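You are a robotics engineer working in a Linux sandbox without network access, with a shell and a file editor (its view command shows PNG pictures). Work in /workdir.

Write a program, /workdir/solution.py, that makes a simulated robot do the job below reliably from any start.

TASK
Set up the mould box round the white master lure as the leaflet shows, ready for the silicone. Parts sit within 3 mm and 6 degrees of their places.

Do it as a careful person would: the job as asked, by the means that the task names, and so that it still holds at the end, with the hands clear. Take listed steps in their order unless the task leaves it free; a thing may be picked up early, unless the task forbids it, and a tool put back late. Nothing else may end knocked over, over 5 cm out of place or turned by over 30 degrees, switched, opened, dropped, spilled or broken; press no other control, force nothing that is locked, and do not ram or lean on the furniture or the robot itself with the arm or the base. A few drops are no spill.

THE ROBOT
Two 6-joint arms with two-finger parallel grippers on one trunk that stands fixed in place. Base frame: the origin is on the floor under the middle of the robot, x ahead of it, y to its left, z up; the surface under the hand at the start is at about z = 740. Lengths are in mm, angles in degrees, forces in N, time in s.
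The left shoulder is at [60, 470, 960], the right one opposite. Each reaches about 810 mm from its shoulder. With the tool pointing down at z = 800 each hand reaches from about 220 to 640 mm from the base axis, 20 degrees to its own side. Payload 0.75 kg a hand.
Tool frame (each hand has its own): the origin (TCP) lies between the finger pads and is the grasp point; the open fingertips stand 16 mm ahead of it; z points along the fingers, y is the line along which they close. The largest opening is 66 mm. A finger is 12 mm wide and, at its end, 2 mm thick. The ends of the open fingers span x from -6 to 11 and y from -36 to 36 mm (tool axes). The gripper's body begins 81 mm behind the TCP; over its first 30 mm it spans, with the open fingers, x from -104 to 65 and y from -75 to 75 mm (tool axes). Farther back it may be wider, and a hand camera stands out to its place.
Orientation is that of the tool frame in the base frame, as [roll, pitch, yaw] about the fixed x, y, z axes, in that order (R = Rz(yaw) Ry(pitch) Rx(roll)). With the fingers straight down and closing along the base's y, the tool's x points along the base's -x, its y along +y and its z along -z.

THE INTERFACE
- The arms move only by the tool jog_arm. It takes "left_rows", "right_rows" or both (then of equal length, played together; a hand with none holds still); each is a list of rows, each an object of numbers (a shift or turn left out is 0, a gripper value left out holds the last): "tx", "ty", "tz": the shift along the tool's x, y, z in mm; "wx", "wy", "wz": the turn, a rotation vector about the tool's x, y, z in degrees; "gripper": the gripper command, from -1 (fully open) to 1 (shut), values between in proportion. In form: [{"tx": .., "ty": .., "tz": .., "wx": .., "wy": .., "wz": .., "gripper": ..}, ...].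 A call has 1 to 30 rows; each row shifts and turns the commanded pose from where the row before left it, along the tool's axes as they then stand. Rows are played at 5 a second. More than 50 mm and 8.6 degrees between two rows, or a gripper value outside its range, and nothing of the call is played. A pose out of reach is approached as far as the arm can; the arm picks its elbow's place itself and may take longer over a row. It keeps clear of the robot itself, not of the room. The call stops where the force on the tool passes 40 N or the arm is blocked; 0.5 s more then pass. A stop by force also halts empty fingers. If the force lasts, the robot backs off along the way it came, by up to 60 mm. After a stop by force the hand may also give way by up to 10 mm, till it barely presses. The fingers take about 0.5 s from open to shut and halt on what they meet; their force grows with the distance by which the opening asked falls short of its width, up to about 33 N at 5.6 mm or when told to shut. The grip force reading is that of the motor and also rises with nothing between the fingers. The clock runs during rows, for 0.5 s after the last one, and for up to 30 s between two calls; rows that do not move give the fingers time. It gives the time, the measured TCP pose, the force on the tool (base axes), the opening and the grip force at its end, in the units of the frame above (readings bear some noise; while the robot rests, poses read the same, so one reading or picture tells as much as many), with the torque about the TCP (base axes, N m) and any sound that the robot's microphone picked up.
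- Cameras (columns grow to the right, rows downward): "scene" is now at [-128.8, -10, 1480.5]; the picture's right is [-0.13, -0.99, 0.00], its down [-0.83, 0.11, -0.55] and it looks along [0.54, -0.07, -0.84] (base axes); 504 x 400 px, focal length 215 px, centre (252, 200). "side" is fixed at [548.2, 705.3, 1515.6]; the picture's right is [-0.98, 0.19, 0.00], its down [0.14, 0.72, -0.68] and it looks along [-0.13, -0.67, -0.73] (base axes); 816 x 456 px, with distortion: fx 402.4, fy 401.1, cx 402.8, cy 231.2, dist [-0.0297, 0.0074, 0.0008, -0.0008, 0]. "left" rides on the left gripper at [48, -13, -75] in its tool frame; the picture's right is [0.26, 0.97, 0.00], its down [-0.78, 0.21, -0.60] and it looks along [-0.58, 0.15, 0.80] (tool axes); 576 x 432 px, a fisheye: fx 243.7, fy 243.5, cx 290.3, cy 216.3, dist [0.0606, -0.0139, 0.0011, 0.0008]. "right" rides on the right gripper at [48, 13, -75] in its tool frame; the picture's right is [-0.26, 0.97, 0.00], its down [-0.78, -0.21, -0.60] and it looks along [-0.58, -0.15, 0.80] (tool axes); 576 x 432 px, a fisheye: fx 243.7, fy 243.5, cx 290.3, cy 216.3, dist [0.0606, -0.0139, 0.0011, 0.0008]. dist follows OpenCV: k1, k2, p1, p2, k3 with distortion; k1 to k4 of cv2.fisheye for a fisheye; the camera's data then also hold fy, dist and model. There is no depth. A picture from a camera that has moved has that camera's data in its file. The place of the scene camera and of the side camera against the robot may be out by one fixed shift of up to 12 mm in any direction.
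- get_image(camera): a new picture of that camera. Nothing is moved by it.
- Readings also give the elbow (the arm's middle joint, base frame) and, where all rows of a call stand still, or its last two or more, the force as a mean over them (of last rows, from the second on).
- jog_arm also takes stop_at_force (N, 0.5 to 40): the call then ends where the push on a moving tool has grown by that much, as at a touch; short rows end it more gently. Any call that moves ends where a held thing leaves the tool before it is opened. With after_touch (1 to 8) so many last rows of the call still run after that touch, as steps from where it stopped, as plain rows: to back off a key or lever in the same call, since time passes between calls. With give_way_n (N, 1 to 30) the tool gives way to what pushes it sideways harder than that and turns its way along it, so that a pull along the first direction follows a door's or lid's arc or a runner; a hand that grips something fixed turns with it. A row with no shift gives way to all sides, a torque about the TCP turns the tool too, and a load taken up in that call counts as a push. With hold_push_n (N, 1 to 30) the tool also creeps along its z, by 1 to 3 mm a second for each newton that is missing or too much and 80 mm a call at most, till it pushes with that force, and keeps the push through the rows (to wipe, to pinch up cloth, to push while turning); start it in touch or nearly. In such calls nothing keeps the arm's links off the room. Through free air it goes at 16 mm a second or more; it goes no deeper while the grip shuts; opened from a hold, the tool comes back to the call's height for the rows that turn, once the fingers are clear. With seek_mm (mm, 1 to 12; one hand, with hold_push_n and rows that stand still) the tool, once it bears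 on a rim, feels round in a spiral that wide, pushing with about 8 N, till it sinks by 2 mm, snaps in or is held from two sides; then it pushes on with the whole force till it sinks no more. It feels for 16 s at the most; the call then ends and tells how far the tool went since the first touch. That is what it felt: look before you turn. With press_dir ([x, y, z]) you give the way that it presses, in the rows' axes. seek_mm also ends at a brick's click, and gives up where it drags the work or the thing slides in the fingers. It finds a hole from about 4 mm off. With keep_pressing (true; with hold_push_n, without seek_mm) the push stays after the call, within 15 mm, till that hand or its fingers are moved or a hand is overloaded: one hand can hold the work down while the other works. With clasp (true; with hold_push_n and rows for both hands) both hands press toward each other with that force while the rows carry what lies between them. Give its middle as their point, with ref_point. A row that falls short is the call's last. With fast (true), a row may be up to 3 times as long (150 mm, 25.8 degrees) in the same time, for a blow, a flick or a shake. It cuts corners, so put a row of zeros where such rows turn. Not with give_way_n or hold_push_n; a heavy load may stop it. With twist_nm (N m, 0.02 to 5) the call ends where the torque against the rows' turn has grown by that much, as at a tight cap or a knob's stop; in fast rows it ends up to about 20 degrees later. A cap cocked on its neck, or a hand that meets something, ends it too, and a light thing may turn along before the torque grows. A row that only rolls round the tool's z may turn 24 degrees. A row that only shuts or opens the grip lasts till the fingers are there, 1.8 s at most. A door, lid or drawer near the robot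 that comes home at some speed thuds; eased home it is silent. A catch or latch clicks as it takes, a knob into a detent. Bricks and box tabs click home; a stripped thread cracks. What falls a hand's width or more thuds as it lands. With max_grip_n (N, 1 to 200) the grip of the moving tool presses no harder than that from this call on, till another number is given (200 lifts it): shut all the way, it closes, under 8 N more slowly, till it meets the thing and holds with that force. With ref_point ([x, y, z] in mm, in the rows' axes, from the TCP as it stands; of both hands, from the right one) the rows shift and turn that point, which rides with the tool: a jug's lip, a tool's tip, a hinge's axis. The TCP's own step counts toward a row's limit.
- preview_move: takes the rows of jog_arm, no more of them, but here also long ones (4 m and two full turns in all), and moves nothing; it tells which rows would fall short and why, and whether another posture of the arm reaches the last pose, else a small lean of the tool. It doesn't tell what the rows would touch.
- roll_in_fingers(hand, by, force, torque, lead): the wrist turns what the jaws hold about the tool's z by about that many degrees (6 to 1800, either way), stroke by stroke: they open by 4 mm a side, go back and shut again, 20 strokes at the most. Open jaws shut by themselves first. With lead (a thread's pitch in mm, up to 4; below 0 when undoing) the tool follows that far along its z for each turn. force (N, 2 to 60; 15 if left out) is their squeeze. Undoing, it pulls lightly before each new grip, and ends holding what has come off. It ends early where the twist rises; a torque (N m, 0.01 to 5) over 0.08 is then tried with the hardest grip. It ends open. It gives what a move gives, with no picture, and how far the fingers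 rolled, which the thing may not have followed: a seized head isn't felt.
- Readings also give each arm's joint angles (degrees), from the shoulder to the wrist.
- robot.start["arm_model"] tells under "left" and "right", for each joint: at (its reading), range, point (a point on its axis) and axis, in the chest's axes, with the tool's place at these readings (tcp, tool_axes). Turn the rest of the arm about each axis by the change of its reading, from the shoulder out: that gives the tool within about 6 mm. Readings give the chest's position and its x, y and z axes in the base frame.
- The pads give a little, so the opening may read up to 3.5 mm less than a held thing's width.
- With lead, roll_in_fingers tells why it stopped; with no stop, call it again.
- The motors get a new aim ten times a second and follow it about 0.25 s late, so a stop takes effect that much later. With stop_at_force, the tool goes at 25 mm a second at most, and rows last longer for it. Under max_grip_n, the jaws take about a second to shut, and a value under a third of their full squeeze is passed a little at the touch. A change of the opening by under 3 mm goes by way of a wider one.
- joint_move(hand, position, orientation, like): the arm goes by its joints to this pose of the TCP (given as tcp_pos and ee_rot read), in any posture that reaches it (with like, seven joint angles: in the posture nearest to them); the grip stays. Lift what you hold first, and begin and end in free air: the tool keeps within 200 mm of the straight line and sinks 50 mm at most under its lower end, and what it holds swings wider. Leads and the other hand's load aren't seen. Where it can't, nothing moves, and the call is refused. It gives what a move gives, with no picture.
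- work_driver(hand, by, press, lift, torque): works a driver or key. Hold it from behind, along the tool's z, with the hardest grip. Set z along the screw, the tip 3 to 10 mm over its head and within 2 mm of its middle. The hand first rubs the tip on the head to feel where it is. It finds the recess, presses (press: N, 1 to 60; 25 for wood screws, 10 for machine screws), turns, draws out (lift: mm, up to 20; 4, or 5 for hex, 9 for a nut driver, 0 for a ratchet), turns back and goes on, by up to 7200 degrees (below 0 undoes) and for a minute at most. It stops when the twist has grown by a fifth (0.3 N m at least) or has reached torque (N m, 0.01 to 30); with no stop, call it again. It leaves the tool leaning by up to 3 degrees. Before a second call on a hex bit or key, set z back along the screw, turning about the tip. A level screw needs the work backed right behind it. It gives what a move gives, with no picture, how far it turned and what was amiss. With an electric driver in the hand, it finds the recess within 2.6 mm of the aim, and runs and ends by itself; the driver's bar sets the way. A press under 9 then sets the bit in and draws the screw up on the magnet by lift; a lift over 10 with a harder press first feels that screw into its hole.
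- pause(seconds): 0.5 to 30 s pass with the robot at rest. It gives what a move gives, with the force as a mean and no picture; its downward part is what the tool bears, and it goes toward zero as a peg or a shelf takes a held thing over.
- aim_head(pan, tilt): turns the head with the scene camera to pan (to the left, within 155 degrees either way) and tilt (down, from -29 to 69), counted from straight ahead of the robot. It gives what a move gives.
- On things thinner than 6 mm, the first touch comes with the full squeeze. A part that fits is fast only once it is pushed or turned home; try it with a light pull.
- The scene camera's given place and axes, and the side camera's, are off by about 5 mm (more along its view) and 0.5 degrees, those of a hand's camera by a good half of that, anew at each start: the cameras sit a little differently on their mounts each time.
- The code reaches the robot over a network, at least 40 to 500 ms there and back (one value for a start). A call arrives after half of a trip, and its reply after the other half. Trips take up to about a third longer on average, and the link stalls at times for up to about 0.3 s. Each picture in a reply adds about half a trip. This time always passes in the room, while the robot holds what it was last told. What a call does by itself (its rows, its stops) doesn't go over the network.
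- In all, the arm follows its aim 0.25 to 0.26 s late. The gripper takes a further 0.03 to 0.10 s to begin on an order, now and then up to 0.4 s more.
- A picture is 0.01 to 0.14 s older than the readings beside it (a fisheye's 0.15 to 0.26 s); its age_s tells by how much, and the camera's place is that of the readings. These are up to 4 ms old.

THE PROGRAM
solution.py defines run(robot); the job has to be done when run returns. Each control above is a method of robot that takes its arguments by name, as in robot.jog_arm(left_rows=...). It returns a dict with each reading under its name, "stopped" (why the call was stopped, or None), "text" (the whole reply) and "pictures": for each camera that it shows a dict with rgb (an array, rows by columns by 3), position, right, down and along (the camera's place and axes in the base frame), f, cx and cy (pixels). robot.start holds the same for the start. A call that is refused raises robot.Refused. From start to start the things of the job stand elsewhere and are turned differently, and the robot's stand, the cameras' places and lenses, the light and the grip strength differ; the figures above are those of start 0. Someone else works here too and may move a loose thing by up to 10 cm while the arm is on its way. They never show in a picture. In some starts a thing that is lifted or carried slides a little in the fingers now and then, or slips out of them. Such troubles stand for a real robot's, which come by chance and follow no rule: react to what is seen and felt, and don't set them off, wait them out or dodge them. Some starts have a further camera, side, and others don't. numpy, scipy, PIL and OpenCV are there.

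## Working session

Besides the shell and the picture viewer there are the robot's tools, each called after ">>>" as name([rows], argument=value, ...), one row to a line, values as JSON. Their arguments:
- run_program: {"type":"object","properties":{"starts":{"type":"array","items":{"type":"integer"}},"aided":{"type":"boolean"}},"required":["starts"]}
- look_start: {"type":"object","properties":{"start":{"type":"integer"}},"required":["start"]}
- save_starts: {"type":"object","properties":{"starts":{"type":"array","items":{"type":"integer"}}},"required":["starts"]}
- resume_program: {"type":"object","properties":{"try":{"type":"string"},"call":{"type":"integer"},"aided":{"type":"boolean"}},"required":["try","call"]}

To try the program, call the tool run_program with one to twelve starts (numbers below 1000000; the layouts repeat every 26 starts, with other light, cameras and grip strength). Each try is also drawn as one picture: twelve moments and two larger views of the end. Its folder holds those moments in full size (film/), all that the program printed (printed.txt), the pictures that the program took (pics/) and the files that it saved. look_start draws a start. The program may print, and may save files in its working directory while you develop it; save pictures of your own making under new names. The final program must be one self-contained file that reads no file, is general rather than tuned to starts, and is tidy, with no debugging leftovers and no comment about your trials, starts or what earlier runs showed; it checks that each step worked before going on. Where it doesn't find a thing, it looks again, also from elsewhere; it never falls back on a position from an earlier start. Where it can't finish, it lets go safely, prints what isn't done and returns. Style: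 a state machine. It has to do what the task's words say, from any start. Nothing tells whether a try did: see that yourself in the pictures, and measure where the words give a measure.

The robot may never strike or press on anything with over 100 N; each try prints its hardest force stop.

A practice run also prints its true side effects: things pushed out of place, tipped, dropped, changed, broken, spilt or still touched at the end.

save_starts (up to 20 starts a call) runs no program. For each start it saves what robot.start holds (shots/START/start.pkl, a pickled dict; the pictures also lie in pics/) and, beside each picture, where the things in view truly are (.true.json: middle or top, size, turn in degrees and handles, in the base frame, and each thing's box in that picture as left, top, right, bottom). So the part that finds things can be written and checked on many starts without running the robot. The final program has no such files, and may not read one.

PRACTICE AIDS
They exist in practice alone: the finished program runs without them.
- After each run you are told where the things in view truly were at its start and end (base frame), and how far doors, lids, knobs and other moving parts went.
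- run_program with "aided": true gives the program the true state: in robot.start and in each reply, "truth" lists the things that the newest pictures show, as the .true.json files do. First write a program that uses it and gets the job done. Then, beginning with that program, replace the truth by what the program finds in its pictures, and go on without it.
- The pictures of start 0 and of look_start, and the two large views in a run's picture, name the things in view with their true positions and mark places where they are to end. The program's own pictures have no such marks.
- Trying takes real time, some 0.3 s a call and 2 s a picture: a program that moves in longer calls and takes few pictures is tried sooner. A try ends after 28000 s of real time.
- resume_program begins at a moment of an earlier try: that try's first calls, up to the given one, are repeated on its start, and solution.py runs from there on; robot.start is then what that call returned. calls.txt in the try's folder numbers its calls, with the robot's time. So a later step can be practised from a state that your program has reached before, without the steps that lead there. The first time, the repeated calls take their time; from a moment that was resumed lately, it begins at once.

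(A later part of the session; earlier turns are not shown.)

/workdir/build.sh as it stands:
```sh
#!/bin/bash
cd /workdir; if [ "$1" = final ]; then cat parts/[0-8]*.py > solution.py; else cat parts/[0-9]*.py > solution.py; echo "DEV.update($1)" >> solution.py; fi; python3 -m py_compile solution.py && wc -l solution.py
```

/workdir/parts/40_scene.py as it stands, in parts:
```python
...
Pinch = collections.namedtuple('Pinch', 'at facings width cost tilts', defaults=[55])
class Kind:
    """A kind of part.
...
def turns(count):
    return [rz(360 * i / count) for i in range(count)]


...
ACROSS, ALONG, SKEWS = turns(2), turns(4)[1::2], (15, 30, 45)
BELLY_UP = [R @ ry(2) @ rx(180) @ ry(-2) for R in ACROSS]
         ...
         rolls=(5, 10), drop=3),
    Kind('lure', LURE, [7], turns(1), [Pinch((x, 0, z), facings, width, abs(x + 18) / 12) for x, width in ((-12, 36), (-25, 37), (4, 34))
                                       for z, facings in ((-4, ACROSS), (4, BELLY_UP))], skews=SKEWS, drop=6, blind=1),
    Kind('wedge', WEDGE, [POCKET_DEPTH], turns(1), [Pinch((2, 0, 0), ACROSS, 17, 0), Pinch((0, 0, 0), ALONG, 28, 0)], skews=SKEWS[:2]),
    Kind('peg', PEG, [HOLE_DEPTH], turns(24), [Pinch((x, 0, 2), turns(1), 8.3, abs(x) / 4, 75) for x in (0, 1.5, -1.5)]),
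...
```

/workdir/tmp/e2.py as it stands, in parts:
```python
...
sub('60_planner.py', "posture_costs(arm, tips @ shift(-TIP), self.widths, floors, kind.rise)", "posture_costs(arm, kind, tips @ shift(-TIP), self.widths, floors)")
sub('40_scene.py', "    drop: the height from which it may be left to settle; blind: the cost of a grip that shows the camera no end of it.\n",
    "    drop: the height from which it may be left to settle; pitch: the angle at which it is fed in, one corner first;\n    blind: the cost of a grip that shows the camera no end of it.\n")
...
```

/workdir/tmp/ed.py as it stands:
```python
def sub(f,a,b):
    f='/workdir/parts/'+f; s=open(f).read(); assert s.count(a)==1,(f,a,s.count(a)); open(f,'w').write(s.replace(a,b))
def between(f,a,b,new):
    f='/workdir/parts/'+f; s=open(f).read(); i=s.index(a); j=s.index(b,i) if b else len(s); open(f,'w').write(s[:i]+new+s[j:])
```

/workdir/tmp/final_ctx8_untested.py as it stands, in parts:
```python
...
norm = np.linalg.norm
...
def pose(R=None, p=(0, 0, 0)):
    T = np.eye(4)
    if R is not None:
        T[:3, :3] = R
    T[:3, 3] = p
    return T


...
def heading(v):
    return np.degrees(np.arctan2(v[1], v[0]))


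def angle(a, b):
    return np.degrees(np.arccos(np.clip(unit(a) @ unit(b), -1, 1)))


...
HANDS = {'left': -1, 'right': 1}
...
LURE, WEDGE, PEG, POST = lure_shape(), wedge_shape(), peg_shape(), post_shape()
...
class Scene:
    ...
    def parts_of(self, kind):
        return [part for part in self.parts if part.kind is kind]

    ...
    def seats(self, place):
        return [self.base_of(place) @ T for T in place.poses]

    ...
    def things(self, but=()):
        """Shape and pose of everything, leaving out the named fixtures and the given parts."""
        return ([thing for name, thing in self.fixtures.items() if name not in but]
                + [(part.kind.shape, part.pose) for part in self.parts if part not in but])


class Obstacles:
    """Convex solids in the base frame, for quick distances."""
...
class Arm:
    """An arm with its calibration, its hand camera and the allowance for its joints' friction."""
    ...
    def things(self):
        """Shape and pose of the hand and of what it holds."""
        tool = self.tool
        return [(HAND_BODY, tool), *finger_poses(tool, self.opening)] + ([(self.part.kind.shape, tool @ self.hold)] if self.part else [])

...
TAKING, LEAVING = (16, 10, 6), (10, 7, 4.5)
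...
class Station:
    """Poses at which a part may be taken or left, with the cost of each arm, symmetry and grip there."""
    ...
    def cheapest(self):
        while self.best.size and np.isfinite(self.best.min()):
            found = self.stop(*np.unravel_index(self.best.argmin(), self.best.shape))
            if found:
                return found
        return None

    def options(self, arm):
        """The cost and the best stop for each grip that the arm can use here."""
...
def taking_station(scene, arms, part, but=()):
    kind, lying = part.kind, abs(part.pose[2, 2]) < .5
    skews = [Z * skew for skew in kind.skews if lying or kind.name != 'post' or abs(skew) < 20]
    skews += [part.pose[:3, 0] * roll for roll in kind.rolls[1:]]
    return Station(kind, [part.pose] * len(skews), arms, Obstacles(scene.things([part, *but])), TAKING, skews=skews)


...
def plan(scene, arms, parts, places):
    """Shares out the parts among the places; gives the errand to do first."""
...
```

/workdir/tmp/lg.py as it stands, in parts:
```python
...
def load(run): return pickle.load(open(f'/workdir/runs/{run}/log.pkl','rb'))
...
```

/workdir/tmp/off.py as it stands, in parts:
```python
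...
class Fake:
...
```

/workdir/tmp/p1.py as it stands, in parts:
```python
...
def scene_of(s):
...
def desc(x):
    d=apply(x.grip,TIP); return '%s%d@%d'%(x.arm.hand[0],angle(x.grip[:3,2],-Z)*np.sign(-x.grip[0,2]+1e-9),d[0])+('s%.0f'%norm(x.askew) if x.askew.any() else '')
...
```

```bash
cd /workdir/tmp && cat p2.py && cat off.py | head -40 && cat t3.py | head -30
```

```text
from p1 import *
st=pickle.load(open('/workdir/shots/0/start.pkl','rb')); arms=[Arm(Fake(st),h) for h in HANDS]
for s in map(int,sys.argv[1:]):
    sc=scene_of(s)
    for places in sc.steps:
        k=places[0].kind
        while any(p.part is None for p in places):
            parts=[p for p in sc.parts if p.kind is k and not p.place]; pl=[p for p in places if p.part is None]
            r=plan(sc,arms,parts,pl)
            if r is None:
                part,place=parts[0],pl[0]
                a=taking_station(sc,arms,part); b=Station(k,sc.seats(place),arms,Obstacles(sc.things([part])),LEAVING)
                n0=np.isfinite(a.costs).sum((1,2,3)),np.isfinite(b.costs).sum((1,2,3))
                print(s,k.name,part.pose[:3,3],'tilt %.0f yaw %.0f'%(angle(part.pose[:3,2],Z),heading(part.pose[:,0])),'seat',sc.seats(place)[0][:3,3],'postures',*n0,'take',bool(a.cheapest()),'seat',bool(b.cheapest()),
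                  [(p.kind.name,p.pose[:3,3]) for p in sc.parts if p is not part and norm(p.pose[:3,3]-part.pose[:3,3])<70])
                part.pose=sc.seats(place)[0]
            else: part,place,stops=r; part.pose=stops[-1].pose
            part.place,place.part=place,part
from lib import *
class Fake:
    def __init__(s,start): s.start=start
    def get_image(s,camera): return dict(pictures={camera:s.e['pic']})
def views_of(s,run='005'):
    L=[e for e in load('%s_start%d'%(run,s)) if e['kind']=='pic' and e['h']!='scene']
    st=pickle.load(open('/workdir/shots/%d/start.pkl'%s,'rb')); R=Fake(st); A={h:Arm(R,h) for h in HANDS}; V=[]
    for e in L:
        a=A[e['h']]; R.e=e; a.read(e['r']); v=a.look(); v.tag=e['tag']; v.truth=e['truth']; V.append(v)
    return A,V
def truth_of(V,tag='survey'):
    T={}
    for v in V:
        if v.tag==tag:
            for t in v.truth: T[t['name'],tuple(t['centre'])]=t
    return list(T.values())
def boot(A,V,log=False):
    S=[v for v in V if v.tag=='survey']
    for a in A.values():
        own=[v for v in S if v.arm is a]; calibrate_mount(a,own[:5]); [a.place_view(v) for v in own]; a.tint=table_tint(own)
    G=rough_landmarks(S); C=Calibration(A.values(),G)
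    def cnt(v,n): return Edges(v.arm.place_view(v),LANDMARKS[n],C.pose_of(n),most=2000).count/len(LANDMARKS[n].creases)/norm(v.eye-C.pose_of(n)[:3,3])*(2 if n=='plate' else 1)
    pairs=sorted(itertools.product(S,LANDMARKS),key=lambda p:-cnt(*p)); pairs=[p for p in pairs if cnt(*p)>4e-4]
    for rnd in range(2):
        pairs=[(v,n) for v,n in pairs if not C.sight(v,n,LANDMARKS[n],[(KINDS[k].shape,C.pose_of('walls board')@T) for k,T in RACK])]
    for v in V: v.arm.place_view(v)
    return G,C,pairs
if __name__=='__main__':
  out={}
  for s in (1,2,3,4,5,10,11,14,16,18,20,22):
    A,V=views_of(s); t0=time.time(); G,C,left=boot(A,V); t=[t for t in truth_of(V) if 'plate' in t['name']][0]; P=C.pose_of('plate')
    r=np.array([gap(C.pose_of(n),a.tool_at(q)@seen) for a,q,n,seen,w in C.sightings])
    print(s,'%.1fs'%(time.time()-t0),len(C.sightings),len(left),P[:2,3]-t['centre'][:2],'%.1f'%(wrap(2*(heading(P[:,0])-t['yaw']))/2),C.values[30:].round(0),np.median(np.abs(r),0))
    for v in V: del v.tone
    for a in A.values(): a.robot=None; a.reply=None
    pickle.dump((A,V,C),open('boot%d.pkl'%s,'wb'))
from off import *
from sf import tone
def loadboot(s):
    A,V,C=pickle.load(open('boot%d.pkl'%s,'rb')); S=[tone(v) for v in V if v.tag=='survey']
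    t=[t for t in truth_of(V) if 'plate' in t['name']][0]; P=C.pose_of('plate'); yaw=heading(P[:,0])-wrap(2*(heading(P[:,0])-t['yaw']))/2
    C.landmarks['plate']=pose(rz(yaw),(*t['centre'][:2],P[2,3])); C.values[30:33]=0; C.prior[30:33]=.3
    for i in range(8): C.adjust()
    C.sightings=[x for x in C.sightings if norm(gap(C.pose_of(x[2]),x[0].tool_at(x[1])@x[3]))<4]
    for i in range(4): C.adjust()
    for v in V: v.arm.place_view(v)
    sc=Scene(); sc.fixtures={n:(LANDMARKS[n],C.pose_of(n)) for n in LANDMARKS}; sc.parts=[Part(k,C.pose_of('walls board')@T) for k,T in RACK]
    return A,V,S,C,sc
def mosaic(S,items,z=749):
    o=Overhead(S,*WORKSPACE,z); w=np.array([w for _,w in o.layers]); im=np.take_along_axis(np.array([c[...,2]+c[...,1]*.7 for c,_ in o.layers]),w.argmax(0)[None],0)[0]
    im=cv2.cvtColor(np.clip(170+im*110,0,255).astype(np.uint8),cv2.COLOR_GRAY2RGB)
    for sh,T in items:
        P=apply(T,np.vstack([sh.creases[:,:3],sh.skin[::5,:3]]))
        for p in P[P[:,2]<765]: cv2.circle(im,tuple(((p[:2]-WORKSPACE[0])/1.5)[::-1].round().astype(int)),1,(255,0,0),-1)
    return im[::-1,::-1]
if __name__=='__main__':
  ims=[]
  for s in (1,2,3,4,5,10,11,14,16,18,20,22):
    A,V,S,C,sc=loadboot(s); t0=time.time(); find_surroundings(sc,S); R,L=sc.fixtures['room'][1],sc.fixtures['leaflet'][1]
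    print(s,'%.1fs'%(time.time()-t0),R[:2,3],'%.1f'%heading(R[:,0]),L[:2,3],'%.1f'%heading(L[:,0])); ims.append(mosaic(S,[sc.fixtures['room'],sc.fixtures['leaflet']]))
    pickle.dump(sc.fixtures,open('fix%d.pkl'%s,'wb'))
  sheet(ims,'a.png',3,s=.62)
```

```bash
cd /workdir/tmp && cat > p2.py <<'EOF'
from p1 import *
st=pickle.load(open('/workdir/shots/0/start.pkl','rb')); arms=[Arm(Fake(st),h) for h in HANDS]
s=int(sys.argv[1]); name=sys.argv[2]
sc=scene_of(s)
for places in sc.steps:
    k=places[0].kind
    if k.name==name: break
    for place,part in zip(places,sc.parts_of(k)): part.pose=sc.seats(place)[int(sys.argv[3]) if k.name=='bed' else 0]; part.place,place.part=place,part
for part in sc.parts_of(k):
  for place in places[:1]:
    a=taking_station(sc,arms,part); b=Station(k,sc.seats(place),arms,Obstacles(sc.things([part])),LEAVING)
    n0=np.isfinite(a.costs).sum((1,2,3)),np.isfinite(b.costs).sum((1,2,3))
    print(s,k.name,part.pose[:3,3],'tilt %.0f yaw %.0f'%(angle(part.pose[:3,2],Z),heading(part.pose[:,0])),'seat',sc.seats(place)[0][:3,3],'postures',*n0,'take',bool(a.cheapest()),'seat',bool(b.cheapest()),
      [(p.kind.name,p.pose[:3,3]) for p in sc.parts if p is not part and norm(p.pose[:3,3]-part.pose[:3,3])<110])
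    for arm in arms: print(arm.hand,[(round(float(c),1),desc(x)) for c,x in sorted(a.options(arm),key=lambda o:o[0])[:6]],[(round(float(c),1),desc(x)) for c,x in sorted(b.options(arm),key=lambda o:o[0])[:6]])
    print(plan(sc,arms,[part],[place]) is not None)
print({n:T[:3,3] for n,(_,T) in sc.fixtures.items()})
EOF
python3 p2.py 22 lure 0; python3 p2.py 22 lure 1; grep -h "lure" ../runs/015_start22/log.txt | head
```

```text
22 lure [677. 335. 749.] tilt 0 yaw 179 seat [ 538.66 -112.31  777.3 ] postures [244   0] [ 0 64] take False seat True [('wedge', array([575., 339., 754.]))]
left [] []
right [] [(2.0, 'r15@-25'), (2.1, 'r10@-25'), (2.2, 'r10@-12'), (2.4, 'r15@-12'), (2.4, 'r20@-25'), (2.7, 'r5@-12')]
False
{'robot': array([0., 0., 0.]), 'plate': array([ 538.  , -122.  ,  751.25]), 'parts board': array([556.76, 212.38, 749.  ]), 'walls board': array([ 561.99, -412.3 ,  749.  ]), 'room': array([ 348.74, -687.09,  740.  ]), 'leaflet': array([794.17, -87.64, 740.  ])}
22 lure [677. 335. 749.] tilt 0 yaw 179 seat [ 537.34 -131.69  777.3 ] postures [244   0] [ 0 80] take False seat True [('wedge', array([575., 339., 754.]))]
left [] []
right [] [(0.8, 'r0@-25'), (1.0, 'r-5@-25'), (1.3, 'r5@-25'), (1.4, 'r-10@-25'), (1.7, 'r0@-12'), (1.7, 'r-5@-12')]
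False
{'robot': array([0., 0., 0.]), 'plate': array([ 538.  , -122.  ,  751.25]), 'parts board': array([556.76, 212.38, 749.  ]), 'walls board': array([ 561.99, -412.3 ,  749.  ]), 'room': array([ 348.74, -687.09,  740.  ]), 'leaflet': array([794.17, -87.64, 740.  ])}
  76.9 c42    short wall [ 547 -357  777] t0; short wall [ 553 -467  777] t0; long wall [ 615 -408  777] t0; long wall [ 680 -404  777] t0; bed [407 274 756] t12; lure [679 338 750] t4; wedge [572 343 750] t96; peg [415   8 751] t0; peg [534 104 759] t0; peg [745 227 751] t0; peg [534 257 759] t0; post [ 439 -319  780] t0; post [ 520 -517  779] t0; post [ 655 -112  771] t0; post [707 345 746] t88;
 169.7 c85 CHOOSE lure [678.9 337.6 750.3] -> [-9.5  1.7] l tilt27 o43[-25   0  -4] l tilt25 o53[-25   0  -4] r tilt-10 o52[-12   0  -4] r tilt-10 o46[-12   0  -4]
 203.0 c105 CHECK lure p34 0.93/104 TRUE [ 0.3  0.8 -0.2] t2
 203.0 c105 CHOOSE lure [412.5 -58.6 749.4] -> [-9.5  1.7] r tilt-11 o52[-12   0  -4] r tilt-10 o46[-12   0  -4]
 246.1 c129   judge lure True 0.85/156 [ 0.9  0.3  0.2  0.9  0.4 -0.5] [1.4 1.1] 0.99/200 TRUE [ 1.5 -0.7 -1.0] t2
 246.1 c129 CHECK lure p40 0.85/156 TRUE [ 1.5 -0.7 -1.0] t2
 488.4 c250   judge lure True 0.89/183 [ 0.5 -0.3  0.2  2.3 -1.0 -1.3] [1.7 2.0] 0.99/201 TRUE [ 1.5 -0.7 -1.0] t2
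 556.5 c285   judge lure True 0.92/202 [ 1.2 -0.3 -0.0  1.6  0.1 -0.9] [2.0 1.3] 0.96/262 TRUE [ 1.5 -0.7 -1.0] t2
 652.9 c340   judge lure True 0.93/161 [ 1.3 -0.5 -0.7  2.5  0.4 -1.0] [2.1 1.5] 0.90/301 TRUE [ 2.5 -0.7 -1.0] t2
 717.7 c372   judge lure True 0.92/198 [ 0.8  0.0  0.3  1.3 -0.1 -2.0] [2.6 1.4] 0.84/275 TRUE [ 2.5 -0.7 -1.0] t2
```

```bash
cd /workdir && python3 - <<'EOF'
import sys; sys.path.insert(0,'/workdir/tmp')
from ed import *
sub('40_scene.py','''    Kind('lure', LURE, [7], turns(1), [Pinch((x, 0, z), facings, width, abs(x + 18) / 12) for x, width in ((-12, 36), (-25, 37), (4, 34))
                                       for z, facings in ((-4, ACROSS), (4, BELLY_UP))], skews=SKEWS, drop=6, blind=1),''',
'''    Kind('lure', LURE, [7], turns(1),
         [Pinch((x, y, z), facings, width, abs(x + 18) / 12) for z, facings in ((-4, ACROSS), (4, BELLY_UP))
          for x, y, width in ((-12, 0, 36), (-25, 0, 37), (4, -.5, 34), (-50, -1.5, 30), (24, -1.5, 28))], skews=SKEWS, drop=6, blind=1),''')
EOF
cd tmp; python3 p2.py 22 lure 0; cd ..; ./build.sh "limit=1000"
```

```text
22 lure [677. 335. 749.] tilt 0 yaw 179 seat [ 538.66 -112.31  777.3 ] postures [398   0] [  4 106] take True seat True [('wedge', array([575., 339., 754.]))]
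left [(5.0, 'l30@-50'), (5.3, 'l30@-50'), (5.7, 'l25@-50'), (6.2, 'l35@-50'), (7.0, 'l35@-50'), (9.7, 'l40@-50')] [(11.4, 'l-45@-50')]
right [] [(2.0, 'r15@-25'), (2.1, 'r10@-25'), (2.2, 'r10@-12'), (2.4, 'r15@-12'), (2.4, 'r20@-25'), (2.7, 'r5@-12')]
True
{'robot': array([0., 0., 0.]), 'plate': array([ 538.  , -122.  ,  751.25]), 'parts board': array([556.76, 212.38, 749.  ]), 'walls board': array([ 561.99, -412.3 ,  749.  ]), 'room': array([ 348.74, -687.09,  740.  ]), 'leaflet': array([794.17, -87.64, 740.  ])}
2290 solution.py
```

>>> run_program(starts=[3,6,9,16,17,24,22,11], aided=true)

```text
start 3: the program ran to its end; ended at 1002 s after 490 calls; force stops 0; side effects: none; picture: runs/017_start3/film.png
truly, at the start (base frame, mm): mould plate middle [483.0, -45.0, 751.0], turned 72.0 degrees; parting bed middle [464.0, 433.0, 755.0], turned -152.0 degrees; master lure middle [631.0, 392.0, 749.0], turned 72.0 degrees; sprue wedge middle [529.0, 187.0, 759.0], turned 2.0 degrees; brass key peg middle [324.0, 112.0, 750.0], turned -67.0 degrees; brass key peg middle [265.0, 139.0, 750.0], turned 141.0 degrees; brass key peg middle [315.0, 378.0, 759.0], turned 106.0 degrees; brass key peg middle [643.0, 238.0, 750.0], turned -102.0 degrees; grooved corner post middle [642.0, -354.0, 750.0], turned 88.0 degrees; grooved corner post middle [335.0, -70.0, 771.0], turned 155.0 degrees; grooved corner post middle [432.0, -211.0, 750.0], turned -10.0 degrees; grooved corner post middle [281.0, -210.0, 771.0], turned 151.0 degrees; long mould wall middle [580.0, -367.0, 777.0], turned -91.0 degrees; long mould wall middle [515.0, -366.0, 777.0], turned -91.0 degrees; short mould wall middle [451.0, -310.0, 777.0], turned -91.0 degrees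; short mould wall middle [449.0, -420.0, 777.0], turned -91.0 degrees
truly, at the end (base frame, mm): mould plate middle [483.0, -45.0, 751.0], turned 72.0 degrees; parting bed middle [483.0, -45.0, 768.0], turned 71.0 degrees; master lure middle [478.0, -53.0, 777.0], turned 71.0 degrees; sprue wedge middle [510.0, 35.0, 780.0], turned 72.0 degrees; brass key peg middle [440.0, -113.0, 778.0], turned -110.0 degrees; brass key peg middle [476.0, -126.0, 778.0], turned -161.0 degrees; brass key peg middle [487.0, 24.0, 778.0], turned 161.0 degrees; brass key peg middle [523.0, 12.0, 778.0], turned -121.0 degrees; grooved corner post middle [291.0, -71.0, 750.0], turned 33.0 degrees; grooved corner post middle [335.0, -70.0, 771.0], turned 155.0 degrees; grooved corner post middle [481.0, -152.0, 782.0], turned 71.0 degrees; grooved corner post middle [281.0, -210.0, 771.0], turned 151.0 degrees; long mould wall middle [580.0, -367.0, 777.0], turned -91.0 degrees; long mould wall middle [515.0, -366.0, 777.0], turned -91.0 degrees; short mould wall middle [451.0, -311.0, 777.0], turned -91.0 degrees; short mould wall middle [449.0, -420.0, 777.0], turned -91.0 degrees
APPROACH: the arm was stopped on its way
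APPROACH: the arm was stopped on its way
APPROACH: the arm was stopped on its way
APPROACH: the arm was stopped on its way
APPROACH: the arm was stopped on its way
APPROACH: the arm was stopped on its way
APPROACH: the arm was stopped on its way
APPROACH: the arm was stopped on its way
APPROACH: the arm was stopped on its way
APPROACH: the arm was stopped on its way
APPROACH: the arm was stopped on its way
APPROACH: the arm was stopped on its way
APPROACH: the arm was stopped on its way
APPROACH: the arm was stopped on its way
APPROACH: the arm was stopped on its way
placed 8 clock 1001.8 real 1194 cpu 124 pics 133 MB 368

start 6: the program ran to its end; ended at 1003 s after 575 calls; force stops 0; side effects: mould wall3 is still touched; picture: runs/017_start6/film.png
truly, at the start (base frame, mm): mould plate middle [505.0, -82.0, 751.0], turned -101.0 degrees; parting bed middle [340.0, 263.0, 757.0], turned 76.0 degrees; master lure middle [465.0, 251.0, 758.0], turned -94.0 degrees; sprue wedge middle [372.0, -37.0, 750.0], turned -97.0 degrees; brass key peg middle [375.0, 49.0, 750.0], turned 45.0 degrees; brass key peg middle [625.0, 29.0, 750.0], turned -83.0 degrees; brass key peg middle [425.0, 280.0, 759.0], turned -102.0 degrees; brass key peg middle [327.0, -27.0, 750.0], turned 34.0 degrees; grooved corner post middle [375.0, -217.0, 771.0], turned 158.0 degrees; grooved corner post middle [294.0, -260.0, 771.0], turned 1.0 degrees; grooved corner post middle [432.0, -578.0, 771.0], turned 131.0 degrees; grooved corner post middle [385.0, -568.0, 771.0], turned 66.0 degrees; long mould wall middle [568.0, -413.0, 777.0], turned -90.0 degrees; long mould wall middle [503.0, -413.0, 777.0], turned -90.0 degrees; short mould wall middle [438.0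, -358.0, 777.0], turned -90.0 degrees; short mould wall middle [438.0, -468.0, 777.0], turned -90.0 degrees
truly, at the end (base frame, mm): mould plate middle [506.0, -82.0, 751.0], turned -101.0 degrees; parting bed middle [506.0, -82.0, 768.0], turned 79.0 degrees; master lure middle [504.0, -90.0, 777.0], turned 81.0 degrees; sprue wedge middle [522.0, 0.0, 780.0], turned 80.0 degrees; brass key peg middle [537.0, -20.0, 778.0], turned 38.0 degrees; brass key peg middle [509.0, -163.0, 778.0], turned 159.0 degrees; brass key peg middle [500.0, -13.0, 778.0], turned 96.0 degrees; brass key peg middle [473.0, -155.0, 778.0], turned 5.0 degrees; grooved corner post middle [494.0, 25.0, 782.0], turned -11.0 degrees; grooved corner post middle [557.0, 14.0, 782.0], turned 169.0 degrees; grooved corner post middle [455.0, -177.0, 782.0], turned -101.0 degrees; grooved corner post middle [518.0, -190.0, 782.0], turned 79.0 degrees; long mould wall middle [538.0, -87.0, 788.0], turned -101.0 degrees; long mould wall middle [475.0, -76.0, 788.0], turned -101.0 degrees; short mould wall middle [438.0, -358.0, 777.0], turned -90.0 degrees; short mould wall middle [405.0, -5.0, 907.0], turned -44.0 degrees
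SEAT: the long wall has slid in the fingers
placed 13 clock 1002.7 real 1335 cpu 116 pics 161 MB 373

start 9: the program ran to its end; ended at 875 s after 549 calls; force stops 0; side effects: none; picture: runs/017_start9/film.png
truly, at the start (base frame, mm): mould plate middle [457.0, -42.0, 751.0], turned -30.0 degrees; parting bed middle [360.0, 293.0, 757.0], turned -104.0 degrees; master lure middle [462.0, 288.0, 758.0], turned -91.0 degrees; sprue wedge middle [698.0, 440.0, 750.0], turned -160.0 degrees; brass key peg middle [612.0, 359.0, 750.0], turned -153.0 degrees; brass key peg middle [645.0, 360.0, 750.0], turned -172.0 degrees; brass key peg middle [629.0, 237.0, 750.0], turned -154.0 degrees; brass key peg middle [576.0, 216.0, 759.0], turned 157.0 degrees; grooved corner post middle [267.0, -79.0, 771.0], turned 154.0 degrees; grooved corner post middle [672.0, -307.0, 750.0], turned 147.0 degrees; grooved corner post middle [291.0, -199.0, 771.0], turned 105.0 degrees; grooved corner post middle [310.0, -520.0, 771.0], turned 51.0 degrees; long mould wall middle [596.0, -340.0, 777.0], turned -94.0 degrees; long mould wall middle [531.0, -335.0, 777.0], turned -94.0 degrees; short mould wall middle [470.0, -276.0, 777.0], turned -94.0 degrees; short mould wall middle [463.0, -386.0, 777.0], turned -94.0 degrees
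truly, at the end (base frame, mm): mould plate middle [457.0, -42.0, 751.0], turned -30.0 degrees; parting bed middle [457.0, -42.0, 768.0], turned 150.0 degrees; master lure middle [466.0, -48.0, 777.0], turned 151.0 degrees; sprue wedge middle [385.0, 0.0, 780.0], turned 151.0 degrees; brass key peg middle [409.0, 7.0, 778.0], turned -131.0 degrees; brass key peg middle [535.0, -64.0, 778.0], turned -144.0 degrees; brass key peg middle [517.0, -97.0, 778.0], turned 151.0 degrees; brass key peg middle [390.0, -25.0, 778.0], turned 122.0 degrees; grooved corner post middle [383.0, 37.0, 782.0], turned 151.0 degrees; grooved corner post middle [531.0, -121.0, 782.0], turned -29.0 degrees; grooved corner post middle [352.0, -19.0, 782.0], turned 60.0 degrees; grooved corner post middle [562.0, -64.0, 782.0], turned -120.0 degrees; long mould wall middle [473.0, -13.0, 788.0], turned -30.0 degrees; long mould wall middle [442.0, -70.0, 788.0], turned 151.0 degrees; short mould wall middle [547.0, -92.0, 788.0], turned -120.0 degrees; short mould wall middle [368.0, 9.0, 788.0], turned -119.0 degrees
placed 15 clock 875.1 real 1234 cpu 115 pics 159 MB 368

start 16: the program ran to its end; ended at 1001 s after 533 calls; force stops 0; side effects: mould wall3 is still touched; picture: runs/017_start16/film.png
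truly, at the start (base frame, mm): mould plate middle [467.0, -28.0, 751.0], turned -90.0 degrees; parting bed middle [355.0, 269.0, 757.0], turned 60.0 degrees; master lure middle [349.0, 40.0, 749.0], turned -82.0 degrees; sprue wedge middle [741.0, 356.0, 750.0], turned -34.0 degrees; brass key peg middle [550.0, 68.0, 750.0], turned 79.0 degrees; brass key peg middle [567.0, 399.0, 759.0], turned -105.0 degrees; brass key peg middle [424.0, 406.0, 744.0], turned -170.0 degrees; brass key peg middle [299.0, 65.0, 750.0], turned -104.0 degrees; grooved corner post middle [272.0, -67.0, 771.0], turned -138.0 degrees; grooved corner post middle [325.0, -173.0, 771.0], turned -15.0 degrees; grooved corner post middle [431.0, -287.0, 780.0], turned -46.0 degrees; grooved corner post middle [688.0, -435.0, 750.0], turned -117.0 degrees; long mould wall middle [599.0, -387.0, 777.0], turned -89.0 degrees; long mould wall middle [534.0, -389.0, 777.0], turned -89.0 degrees; short mould wall middle [468.0, -335.0, 777.0], turned -89.0 degrees; short mould wall middle [470.0, -445.0, 777.0], turned -89.0 degrees
truly, at the end (base frame, mm): mould plate middle [467.0, -28.0, 751.0], turned -90.0 degrees; parting bed middle [467.0, -27.0, 768.0], turned -90.0 degrees; master lure middle [470.0, -18.0, 777.0], turned -92.0 degrees; sprue wedge middle [467.0, -111.0, 780.0], turned -90.0 degrees; brass key peg middle [487.0, 51.0, 778.0], turned 120.0 degrees; brass key peg middle [449.0, 52.0, 778.0], turned -90.0 degrees; brass key peg middle [448.0, -93.0, 778.0], turned 13.0 degrees; brass key peg middle [486.0, -93.0, 778.0], turned -62.0 degrees; grooved corner post middle [500.0, 76.0, 782.0], turned -90.0 degrees; grooved corner post middle [436.0, 76.0, 782.0], turned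 -90.0 degrees; grooved corner post middle [435.0, -130.0, 782.0], turned -91.0 degrees; grooved corner post middle [498.0, -130.0, 782.0], turned 89.0 degrees; long mould wall middle [499.0, -26.0, 788.0], turned -90.0 degrees; long mould wall middle [436.0, -26.0, 788.0], turned -90.0 degrees; short mould wall middle [468.0, -335.0, 777.0], turned -89.0 degrees; short mould wall middle [378.0, -36.0, 965.0], turned 137.0 degrees
The lure is not where it was.
GRASP: the peg was not gripped
placed 13 clock 1001.2 real 1313 cpu 143 pics 157 MB 371

start 17: the program ran to its end; ended at 1000 s after 344 calls; force stops 0; side effects: none; picture: runs/017_start17/film.png
truly, at the start (base frame, mm): mould plate middle [439.0, -3.0, 751.0], turned 154.0 degrees; parting bed middle [368.0, 267.0, 757.0], turned -90.0 degrees; master lure middle [714.0, 309.0, 749.0], turned -80.0 degrees; sprue wedge middle [571.0, 134.0, 750.0], turned -167.0 degrees; brass key peg middle [314.0, 204.0, 759.0], turned 132.0 degrees; brass key peg middle [431.0, 205.0, 759.0], turned -107.0 degrees; brass key peg middle [449.0, 379.0, 759.0], turned 68.0 degrees; brass key peg middle [560.0, 413.0, 750.0], turned -130.0 degrees; grooved corner post middle [470.0, -355.0, 780.0], turned -127.0 degrees; grooved corner post middle [613.0, -342.0, 771.0], turned 84.0 degrees; grooved corner post middle [574.0, -204.0, 753.0], turned 0.0 degrees; grooved corner post middle [329.0, -280.0, 780.0], turned 163.0 degrees; long mould wall middle [568.0, -363.0, 777.0], turned -90.0 degrees; long mould wall middle [503.0, -363.0, 777.0], turned -90.0 degrees; short mould wall middle [438.0, -308.0, 777.0], turned -90.0 degrees; short mould wall middle [438.0, -418.0, 777.0], turned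 -90.0 degrees
truly, at the end (base frame, mm): mould plate middle [439.0, -3.0, 751.0], turned 154.0 degrees; parting bed middle [439.0, -3.0, 768.0], turned 154.0 degrees; master lure middle [808.0, 312.0, 749.0], turned -64.0 degrees; sprue wedge middle [571.0, 134.0, 750.0], turned -167.0 degrees; brass key peg middle [314.0, 204.0, 759.0], turned 132.0 degrees; brass key peg middle [431.0, 205.0, 759.0], turned -107.0 degrees; brass key peg middle [449.0, 379.0, 759.0], turned 68.0 degrees; brass key peg middle [560.0, 413.0, 750.0], turned -130.0 degrees; grooved corner post middle [470.0, -355.0, 780.0], turned -127.0 degrees; grooved corner post middle [613.0, -342.0, 771.0], turned 84.0 degrees; grooved corner post middle [574.0, -204.0, 753.0], turned 0.0 degrees; grooved corner post middle [329.0, -280.0, 780.0], turned 163.0 degrees; long mould wall middle [568.0, -363.0, 777.0], turned -90.0 degrees; long mould wall middle [503.0, -363.0, 777.0], turned -90.0 degrees; short mould wall middle [438.0, -308.0, 777.0], turned -90.0 degrees; short mould wall middle [438.0, -418.0, 777.0], turned -90.0 degrees
GRASP: the hand was stopped
CHOOSE: no way was found to move the lure
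CHOOSE: no way was found to move the lure
CHOOSE: no way was found to move the lure
CHOOSE: no way was found to move the lure
CHOOSE: no way was found to move the lure
CHOOSE: no way was found to move the lure
CHOOSE: no way was found to move the lure
CHOOSE: no way was found to move the lure
CHOOSE: no way was found to move the lure
CHOOSE: no way was found to move the lure
CHOOSE: no way was found to move the lure
CHOOSE: no way was found to move the lure
CHOOSE: no way was found to move the lure
CHOOSE: no way was found to move the lure
CHOOSE: no way was found to move the lure
CHOOSE: no way was found to move the lure
CHOOSE: no way was found to move the lure
CHOOSE: no way was found to move the lure
placed 1 clock 1000.3 real 1094 cpu 166 pics 117 MB 368

start 24: the program ran to its end; ended at 920 s after 402 calls; force stops 38, the hardest at 57 N; side effects: none; picture: runs/017_start24/film.png
truly, at the start (base frame, mm): mould plate middle [552.0, -60.0, 751.0], turned 57.0 degrees; parting bed middle [442.0, 382.0, 757.0], turned -93.0 degrees; master lure middle [527.0, 328.0, 758.0], turned -88.0 degrees; sprue wedge middle [385.0, 10.0, 750.0], turned 61.0 degrees; brass key peg middle [576.0, 364.0, 759.0], turned 156.0 degrees; brass key peg middle [376.0, 123.0, 750.0], turned 112.0 degrees; brass key peg middle [578.0, 333.0, 759.0], turned 67.0 degrees; brass key peg middle [370.0, 54.0, 750.0], turned -83.0 degrees; grooved corner post middle [373.0, -72.0, 771.0], turned -36.0 degrees; grooved corner post middle [367.0, -509.0, 750.0], turned 174.0 degrees; grooved corner post middle [729.0, -291.0, 750.0], turned 105.0 degrees; grooved corner post middle [387.0, -377.0, 780.0], turned 145.0 degrees; long mould wall middle [637.0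, -359.0, 777.0], turned -92.0 degrees; long mould wall middle [572.0, -356.0, 777.0], turned -92.0 degrees; short mould wall middle [509.0, -299.0, 777.0], turned -92.0 degrees; short mould wall middle [505.0, -408.0, 777.0], turned -92.0 degrees
truly, at the end (base frame, mm): mould plate middle [562.0, -76.0, 751.0], turned 53.0 degrees; parting bed middle [562.0, -76.0, 768.0], turned 53.0 degrees; master lure middle [556.0, -82.0, 777.0], turned 53.0 degrees; sprue wedge middle [612.0, -8.0, 780.0], turned 53.0 degrees; brass key peg middle [663.0, 259.0, 759.0], turned 153.0 degrees; brass key peg middle [376.0, 123.0, 750.0], turned 112.0 degrees; brass key peg middle [163.0, -120.0, 50.0], turned 80.0 degrees; brass key peg middle [370.0, 54.0, 750.0], turned -83.0 degrees; grooved corner post middle [339.0, -48.0, 750.0], turned 144.0 degrees; grooved corner post middle [367.0, -509.0, 750.0], turned 174.0 degrees; grooved corner post middle [729.0, -291.0, 750.0], turned 105.0 degrees; grooved corner post middle [387.0, -377.0, 780.0], turned 145.0 degrees; long mould wall middle [637.0, -359.0, 777.0], turned -92.0 degrees; long mould wall middle [572.0, -356.0, 777.0], turned -92.0 degrees; short mould wall middle [509.0, -299.0, 777.0], turned -92.0 degrees; short mould wall middle [505.0, -408.0, 777.0], turned -92.0 degrees
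SEAT: the peg would not go into its place
CHECK: the peg did not stay where it was set down
SEARCH: the arm was stopped on its way
APPROACH: the arm was stopped on its way
INSPECT: the arm was stopped on its way
INSPECT: the arm was stopped on its way
INSPECT: the arm was stopped on its way
INSPECT: the arm was stopped on its way
INSPECT: the arm was stopped on its way
INSPECT: the arm was stopped on its way
INSPECT: the arm was stopped on its way
INSPECT: the arm was stopped on its way
INSPECT: the arm was stopped on its way
INSPECT: the arm was stopped on its way
INSPECT: the arm was stopped on its way
INSPECT: the arm was stopped on its way
INSPECT: the arm was stopped on its way
INSPECT: the arm was stopped on its way
APPROACH: the arm was stopped on its way
APPROACH: the arm was stopped on its way
APPROACH: the arm was stopped on its way
INSPECT: the arm was stopped on its way
INSPECT: the arm was stopped on its way
INSPECT: the arm was stopped on its way
INSPECT: the arm was stopped on its way
Not done: a peg is not in its place.
Not done: a peg is not in its place.
Not done: a peg is not in its place.
Not done: a peg is not in its place.
Not done: a post is not in its place.
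Not done: a post is not in its place.
Not done: a post is not in its place.
Not done: a post is not in its place.
Not done: a long wall is not in its place.
Not done: a long wall is not in its place.
Not done: a short wall is not in its place.
Not done: a short wall is not in its place.
placed 3 clock 920.1 real 1078 cpu 82 pics 89 MB 374

start 22: the program ran to its end; ended at 1003 s after 307 calls; force stops 0; side effects: none; picture: runs/017_start22/film.png
truly, at the start (base frame, mm): mould plate middle [538.0, -122.0, 751.0], turned -82.0 degrees; parting bed middle [407.0, 273.0, 756.0], turned 90.0 degrees; master lure middle [677.0, 335.0, 749.0], turned 179.0 degrees; sprue wedge middle [575.0, 339.0, 754.0], turned 66.0 degrees; brass key peg middle [744.0, 224.0, 750.0], turned -150.0 degrees; brass key peg middle [413.0, 7.0, 750.0], turned 67.0 degrees; brass key peg middle [532.0, 255.0, 759.0], turned -179.0 degrees; brass key peg middle [532.0, 103.0, 759.0], turned 96.0 degrees; grooved corner post middle [751.0, -320.0, 750.0], turned 84.0 degrees; grooved corner post middle [652.0, -114.0, 771.0], turned -82.0 degrees; grooved corner post middle [515.0, -518.0, 780.0], turned 54.0 degrees; grooved corner post middle [435.0, -320.0, 780.0], turned 24.0 degrees; long mould wall middle [675.0, -406.0, 777.0], turned -87.0 degrees; long mould wall middle [611.0, -410.0, 777.0], turned -87.0 degrees; short mould wall middle [543.0, -358.0, 777.0], turned -87.0 degrees; short mould wall middle [549.0, -468.0, 777.0], turned -87.0 degrees
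truly, at the end (base frame, mm): mould plate middle [538.0, -122.0, 751.0], turned -82.0 degrees; parting bed middle [407.0, 273.0, 756.0], turned 90.0 degrees; master lure middle [677.0, 335.0, 749.0], turned 179.0 degrees; sprue wedge middle [575.0, 339.0, 754.0], turned 66.0 degrees; brass key peg middle [744.0, 224.0, 750.0], turned -150.0 degrees; brass key peg middle [413.0, 7.0, 750.0], turned 67.0 degrees; brass key peg middle [532.0, 255.0, 759.0], turned -179.0 degrees; brass key peg middle [532.0, 103.0, 759.0], turned 96.0 degrees; grooved corner post middle [751.0, -320.0, 750.0], turned 84.0 degrees; grooved corner post middle [652.0, -114.0, 771.0], turned -82.0 degrees; grooved corner post middle [515.0, -518.0, 780.0], turned 54.0 degrees; grooved corner post middle [435.0, -320.0, 780.0], turned 24.0 degrees; long mould wall middle [675.0, -406.0, 777.0], turned -87.0 degrees; long mould wall middle [611.0, -410.0, 777.0], turned -87.0 degrees; short mould wall middle [543.0, -358.0, 777.0], turned -87.0 degrees; short mould wall middle [549.0, -468.0, 777.0], turned -87.0 degrees
A peg was not found.
CHOOSE: no way was found to move the bed
A bed was not found.
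CHOOSE: no way was found to move the bed
A bed was not found.
CHOOSE: no way was found to move the bed
placed 0 clock 1003.0 real 1057 cpu 175 pics 112 MB 376

start 11: the program ran to its end; ended at 1001 s after 532 calls; force stops 0; side effects: mould wall0 is still touched; picture: runs/017_start11/film.png
truly, at the start (base frame, mm): mould plate middle [514.0, -61.0, 751.0], turned -95.0 degrees; parting bed middle [665.0, 291.0, 753.0], turned 55.0 degrees; master lure middle [468.0, 307.0, 758.0], turned -91.0 degrees; sprue wedge middle [357.0, 102.0, 750.0], turned 138.0 degrees; brass key peg middle [558.0, 404.0, 744.0], turned -1.0 degrees; brass key peg middle [377.0, 43.0, 750.0], turned 135.0 degrees; brass key peg middle [307.0, 99.0, 750.0], turned 31.0 degrees; brass key peg middle [583.0, 155.0, 759.0], turned -88.0 degrees; grooved corner post middle [359.0, -124.0, 771.0], turned 10.0 degrees; grooved corner post middle [353.0, -171.0, 771.0], turned 153.0 degrees; grooved corner post middle [654.0, -444.0, 750.0], turned -11.0 degrees; grooved corner post middle [546.0, -456.0, 780.0], turned -170.0 degrees; long mould wall middle [568.0, -392.0, 777.0], turned -82.0 degrees; long mould wall middle [503.0, -401.0, 777.0], turned -82.0 degrees; short mould wall middle [431.0, -356.0, 777.0], turned -82.0 degrees; short mould wall middle [447.0, -465.0, 777.0], turned -82.0 degrees
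truly, at the end (base frame, mm): mould plate middle [515.0, -61.0, 751.0], turned -95.0 degrees; parting bed middle [515.0, -60.0, 768.0], turned 85.0 degrees; master lure middle [512.0, -69.0, 777.0], turned 84.0 degrees; sprue wedge middle [522.0, 23.0, 780.0], turned 85.0 degrees; brass key peg middle [502.0, 7.0, 778.0], turned -50.0 degrees; brass key peg middle [527.0, -141.0, 778.0], turned 132.0 degrees; brass key peg middle [490.0, -137.0, 778.0], turned 11.0 degrees; brass key peg middle [539.0, 4.0, 778.0], turned -40.0 degrees; grooved corner post middle [555.0, 39.0, 782.0], turned 85.0 degrees; grooved corner post middle [491.0, 45.0, 782.0], turned 85.0 degrees; grooved corner post middle [474.0, -160.0, 782.0], turned -95.0 degrees; grooved corner post middle [537.0, -168.0, 783.0], turned 175.0 degrees; long mould wall middle [546.0, -66.0, 817.0], turned 85.0 degrees; long mould wall middle [501.0, -402.0, 777.0], turned -82.0 degrees; short mould wall middle [429.0, -357.0, 777.0], turned -82.0 degrees; short mould wall middle [444.0, -466.0, 777.0], turned -82.0 degrees
SEAT: the post has slid in the fingers
SEAT: the long wall has slid in the fingers
SEAT: the long wall has slid in the fingers
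placed 11 clock 1000.6 real 1339 cpu 145 pics 150 MB 378
```

```bash
cd /workdir; grep -v "hover\|tuck\|  obs\|sink" runs/017_start3/log.txt | cut -c1-330 | awk 'NR<=10 || NR>=48' | head -50
```

```text
  76.7 c41 SURVEY p17 26 sightings [ 0.5  1.2 -1.0 -1.3 -1.0 -0.8 -0.1 -1.7  1.7  0.1 -0.6 -0.0 -0.2 -0.3 -0.3  1.1  1.1 -0.9 -4.5 -0.3  4.3 -0.0  1.8  1.2  0.2 -0.3  0.0 -0.3 -0.3 -0.4] real 165 2
  76.7 c41    robot [0.0 0.0 0.0] 0.0
  76.7 c41    plate [490.0 -47.3 751.2] 71.3
  76.7 c41    parts board [460.7 294.8 749.0] -4.8
  76.7 c41    walls board [ 471.0 -367.8  749.0] -1.4
  76.7 c41    room [ 251.2 -647.7  740.0] -0.1
  76.7 c41    leaflet [669.9 -55.2 740.0] -7.4
  76.7 c41    short wall [ 457 -312  777] t0; short wall [ 455 -422  777] t0; long wall [ 521 -369  777] t0; long wall [ 586 -371  777] t0; bed [473 432 756] t5; lure [641 391 749] t2; wedge [537 185 758] t0; peg [272 138 751] t0; peg [650 236 750] t0; peg [331 111 750] t0; peg [322 380 750] t5; post [ 287 -212  771] t0; post [3
  76.7 c41 CHOOSE bed [472.7 431.7 755.6] -> [0.0 0.0] l tilt-5 o66[ 0  0 -1] SPOT [342.7  26.1 748.0]  cpu 31
 106.5 c44 APPROACH GRASP p18 0.95/317 [472.4 431.7 755.1] [464.0, 433.0, 755.0]
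 337.6 c196     look p60 hold [ 3.3  1.0 -7.2  0.8  6.2 -0.1] 0.77/30 0.76/30 o7.8
 345.3 c201 SET_DOWN CHECK p60
 345.3 c202 CHECK peg CHOOSE p61 0.38/49 TRUE [-1.0  0.1 -0.2] t0
 345.3 c202 CHOOSE peg [271.9 137.8 750.5] -> [-79.0 -19.0] r tilt-15 o24[0 0 2]   cpu 59
 360.8 c206 APPROACH GRASP p62 0.67/49 [272.1 137.8 750.9] [265.0, 139.0, 750.0]
 368.8 c214 GRASP p64 hold [ 0.2  0.1 -0.5  0.0 -0.5  0.0] 0.68/33 0.77/39 o7.6 F 23.7
 382.9 c225   judge peg True 1.00/37 [ 0.0  0.1 -0.1  0.1 -0.0 -0.0] [ 0.1 -0.1] 0.98/394 TRUE [ 0.1 -0.0  0.0] t0
 382.9 c225 CHECK peg CHOOSE p68 1.00/37 TRUE [ 0.1 -0.0  0.0] t0
 382.9 c225 CHOOSE peg [330.6 110.8 750.5] -> [-79.0  19.0] r tilt15 o24[0 0 2]   cpu 62
 391.2 c228 APPROACH GRASP p69 0.77/47 [330.6 109.3 751.5] [324.0, 112.0, 750.0]
 401.2 c237 GRASP p71 hold [ 1.5  0.1 -0.6 -0.0  0.4  0.0] 0.66/30 0.78/29 o7.8 F 23.9
 421.1 c252   judge peg True 0.82/39 [ 0.4  0.8  0.2 -0.2  0.0 -0.0] [0.9 0.2] 0.81/392 TRUE [0.1 0.8 0.0] t0
 421.1 c252 CHECK peg CHOOSE p76 0.82/39 TRUE [0.1 0.8 0.0] t0
 421.1 c252 CHOOSE peg [331.0 157.6 750.5] -> [66.2 19.0] l tilt15 o24[0 0 2]   cpu 65
 432.1 c256 APPROACH GRASP p77 0.80/50 [330.4 157.8 750.4] [323.0, 160.0, 750.0]
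 441.7 c265 GRASP p79 hold [-1.2  0.1  0.0  0.2 -0.2 -0.0] 0.50/22 0.53/34 o7.8 F 23.9
 469.1 c284   judge peg True 0.72/39 [ 0.7 -0.9  0.3  0.2  0.1 -0.0] [1.1 0.4] 0.85/493 TRUE [0.5 0.3 0.0] t0
 469.1 c284 CHECK peg CHOOSE p85 0.72/39 TRUE [0.5 0.3 0.0] t0
 469.1 c284 CHOOSE post [ 649.0 -359.9  749.1] -> [-103.0  -32.0] r tilt5 o36[ 0  0 13] SPOT [296.7 -71.3 749.9]  cpu 75
 484.1 c288 APPROACH GRASP p86 0.72/153 [ 644.1 -358.1  749.6] [642.0, -354.0, 750.0]
 494.3 c297 GRASP p88 hold [-1.6  0.2  0.4  0.2  1.3  1.1] 0.79/151 0.77/151 o19.2 F 24.2
 499.6 c298 CARRY SET_DOWN r tilt6 o30[ 0  0 15] [296.7 -71.3 749.9] 
 499.6 c299     look p89 hold [-1.6  0.1  0.7  0.1  0.9  1.5] 0.65/152 0.76/152 o19.2
 506.3 c304 SET_DOWN CHECK p89
 506.3 c305 CHECK post CHOOSE p90 0.78/156 TRUE [ 1.2 -1.8  0.3] t90
 506.3 c305 CHOOSE post [ 438.0 -212.7  749.9] -> [-103.0  -32.0] r tilt-25 o36[ 0  0 13]   cpu 77
 512.5 c308 APPROACH GRASP p91 0.72/154 [ 437.0 -212.0  749.8] [432.0, -211.0, 750.0]
 522.6 c317 GRASP p93 hold [-0.2 -0.4  0.7  0.1 -0.4 -0.0] 0.79/97 0.79/95 o19.0 F 24.0
 557.0 c346   judge post True 0.67/147 [ 0.5  0.2 -0.7 -0.6 -0.6 -0.1] [ 0.9 -0.5] 1.00/59 TRUE [ 0.7  0.8 -0.2] t180
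 557.0 c346 CHECK post CHOOSE p102 0.67/147 TRUE [ 0.7  0.8 -0.2] t180
 557.0 c346 CHOOSE post [296.7 -71.5 750.0] -> [103.0 -32.0] r tilt-45 o36[ 0  0 13]   cpu 81
 564.9 c348    ! jog_arm None right hand out of reach, approached as far as the arm can: row 1 (row 1: the arm would meet the robot's body; short by 22.0 mm and 0.0 degrees) / right joints allow a turn about the tool's z of: [220.0, 0.0]
 564.9 c348 APPROACH SETBACK the arm was stopped on its way p102
 568.3 c351 RECOVER CHOOSE p102
 586.9 c357 INSPECT CHOOSE p104
 586.9 c357 CHOOSE post [296.7 -71.5 750.0] -> [103.0 -32.0] r tilt-45 o36[ 0  0 13]   cpu 85
 600.6 c359    ! jog_arm None right hand out of reach, approached as far as the arm can: row 24 (row 24: the arm would meet the robot's body; short by 20.0 mm and 0.0 degrees) / right joints allow a turn about the tool's z of: [220.0, 0.0]
 600.6 c359 APPROACH SETBACK the arm was stopped on its way p104
 604.2 c362 RECOVER CHOOSE p104
 625.2 c369 INSPECT CHOOSE p106
```

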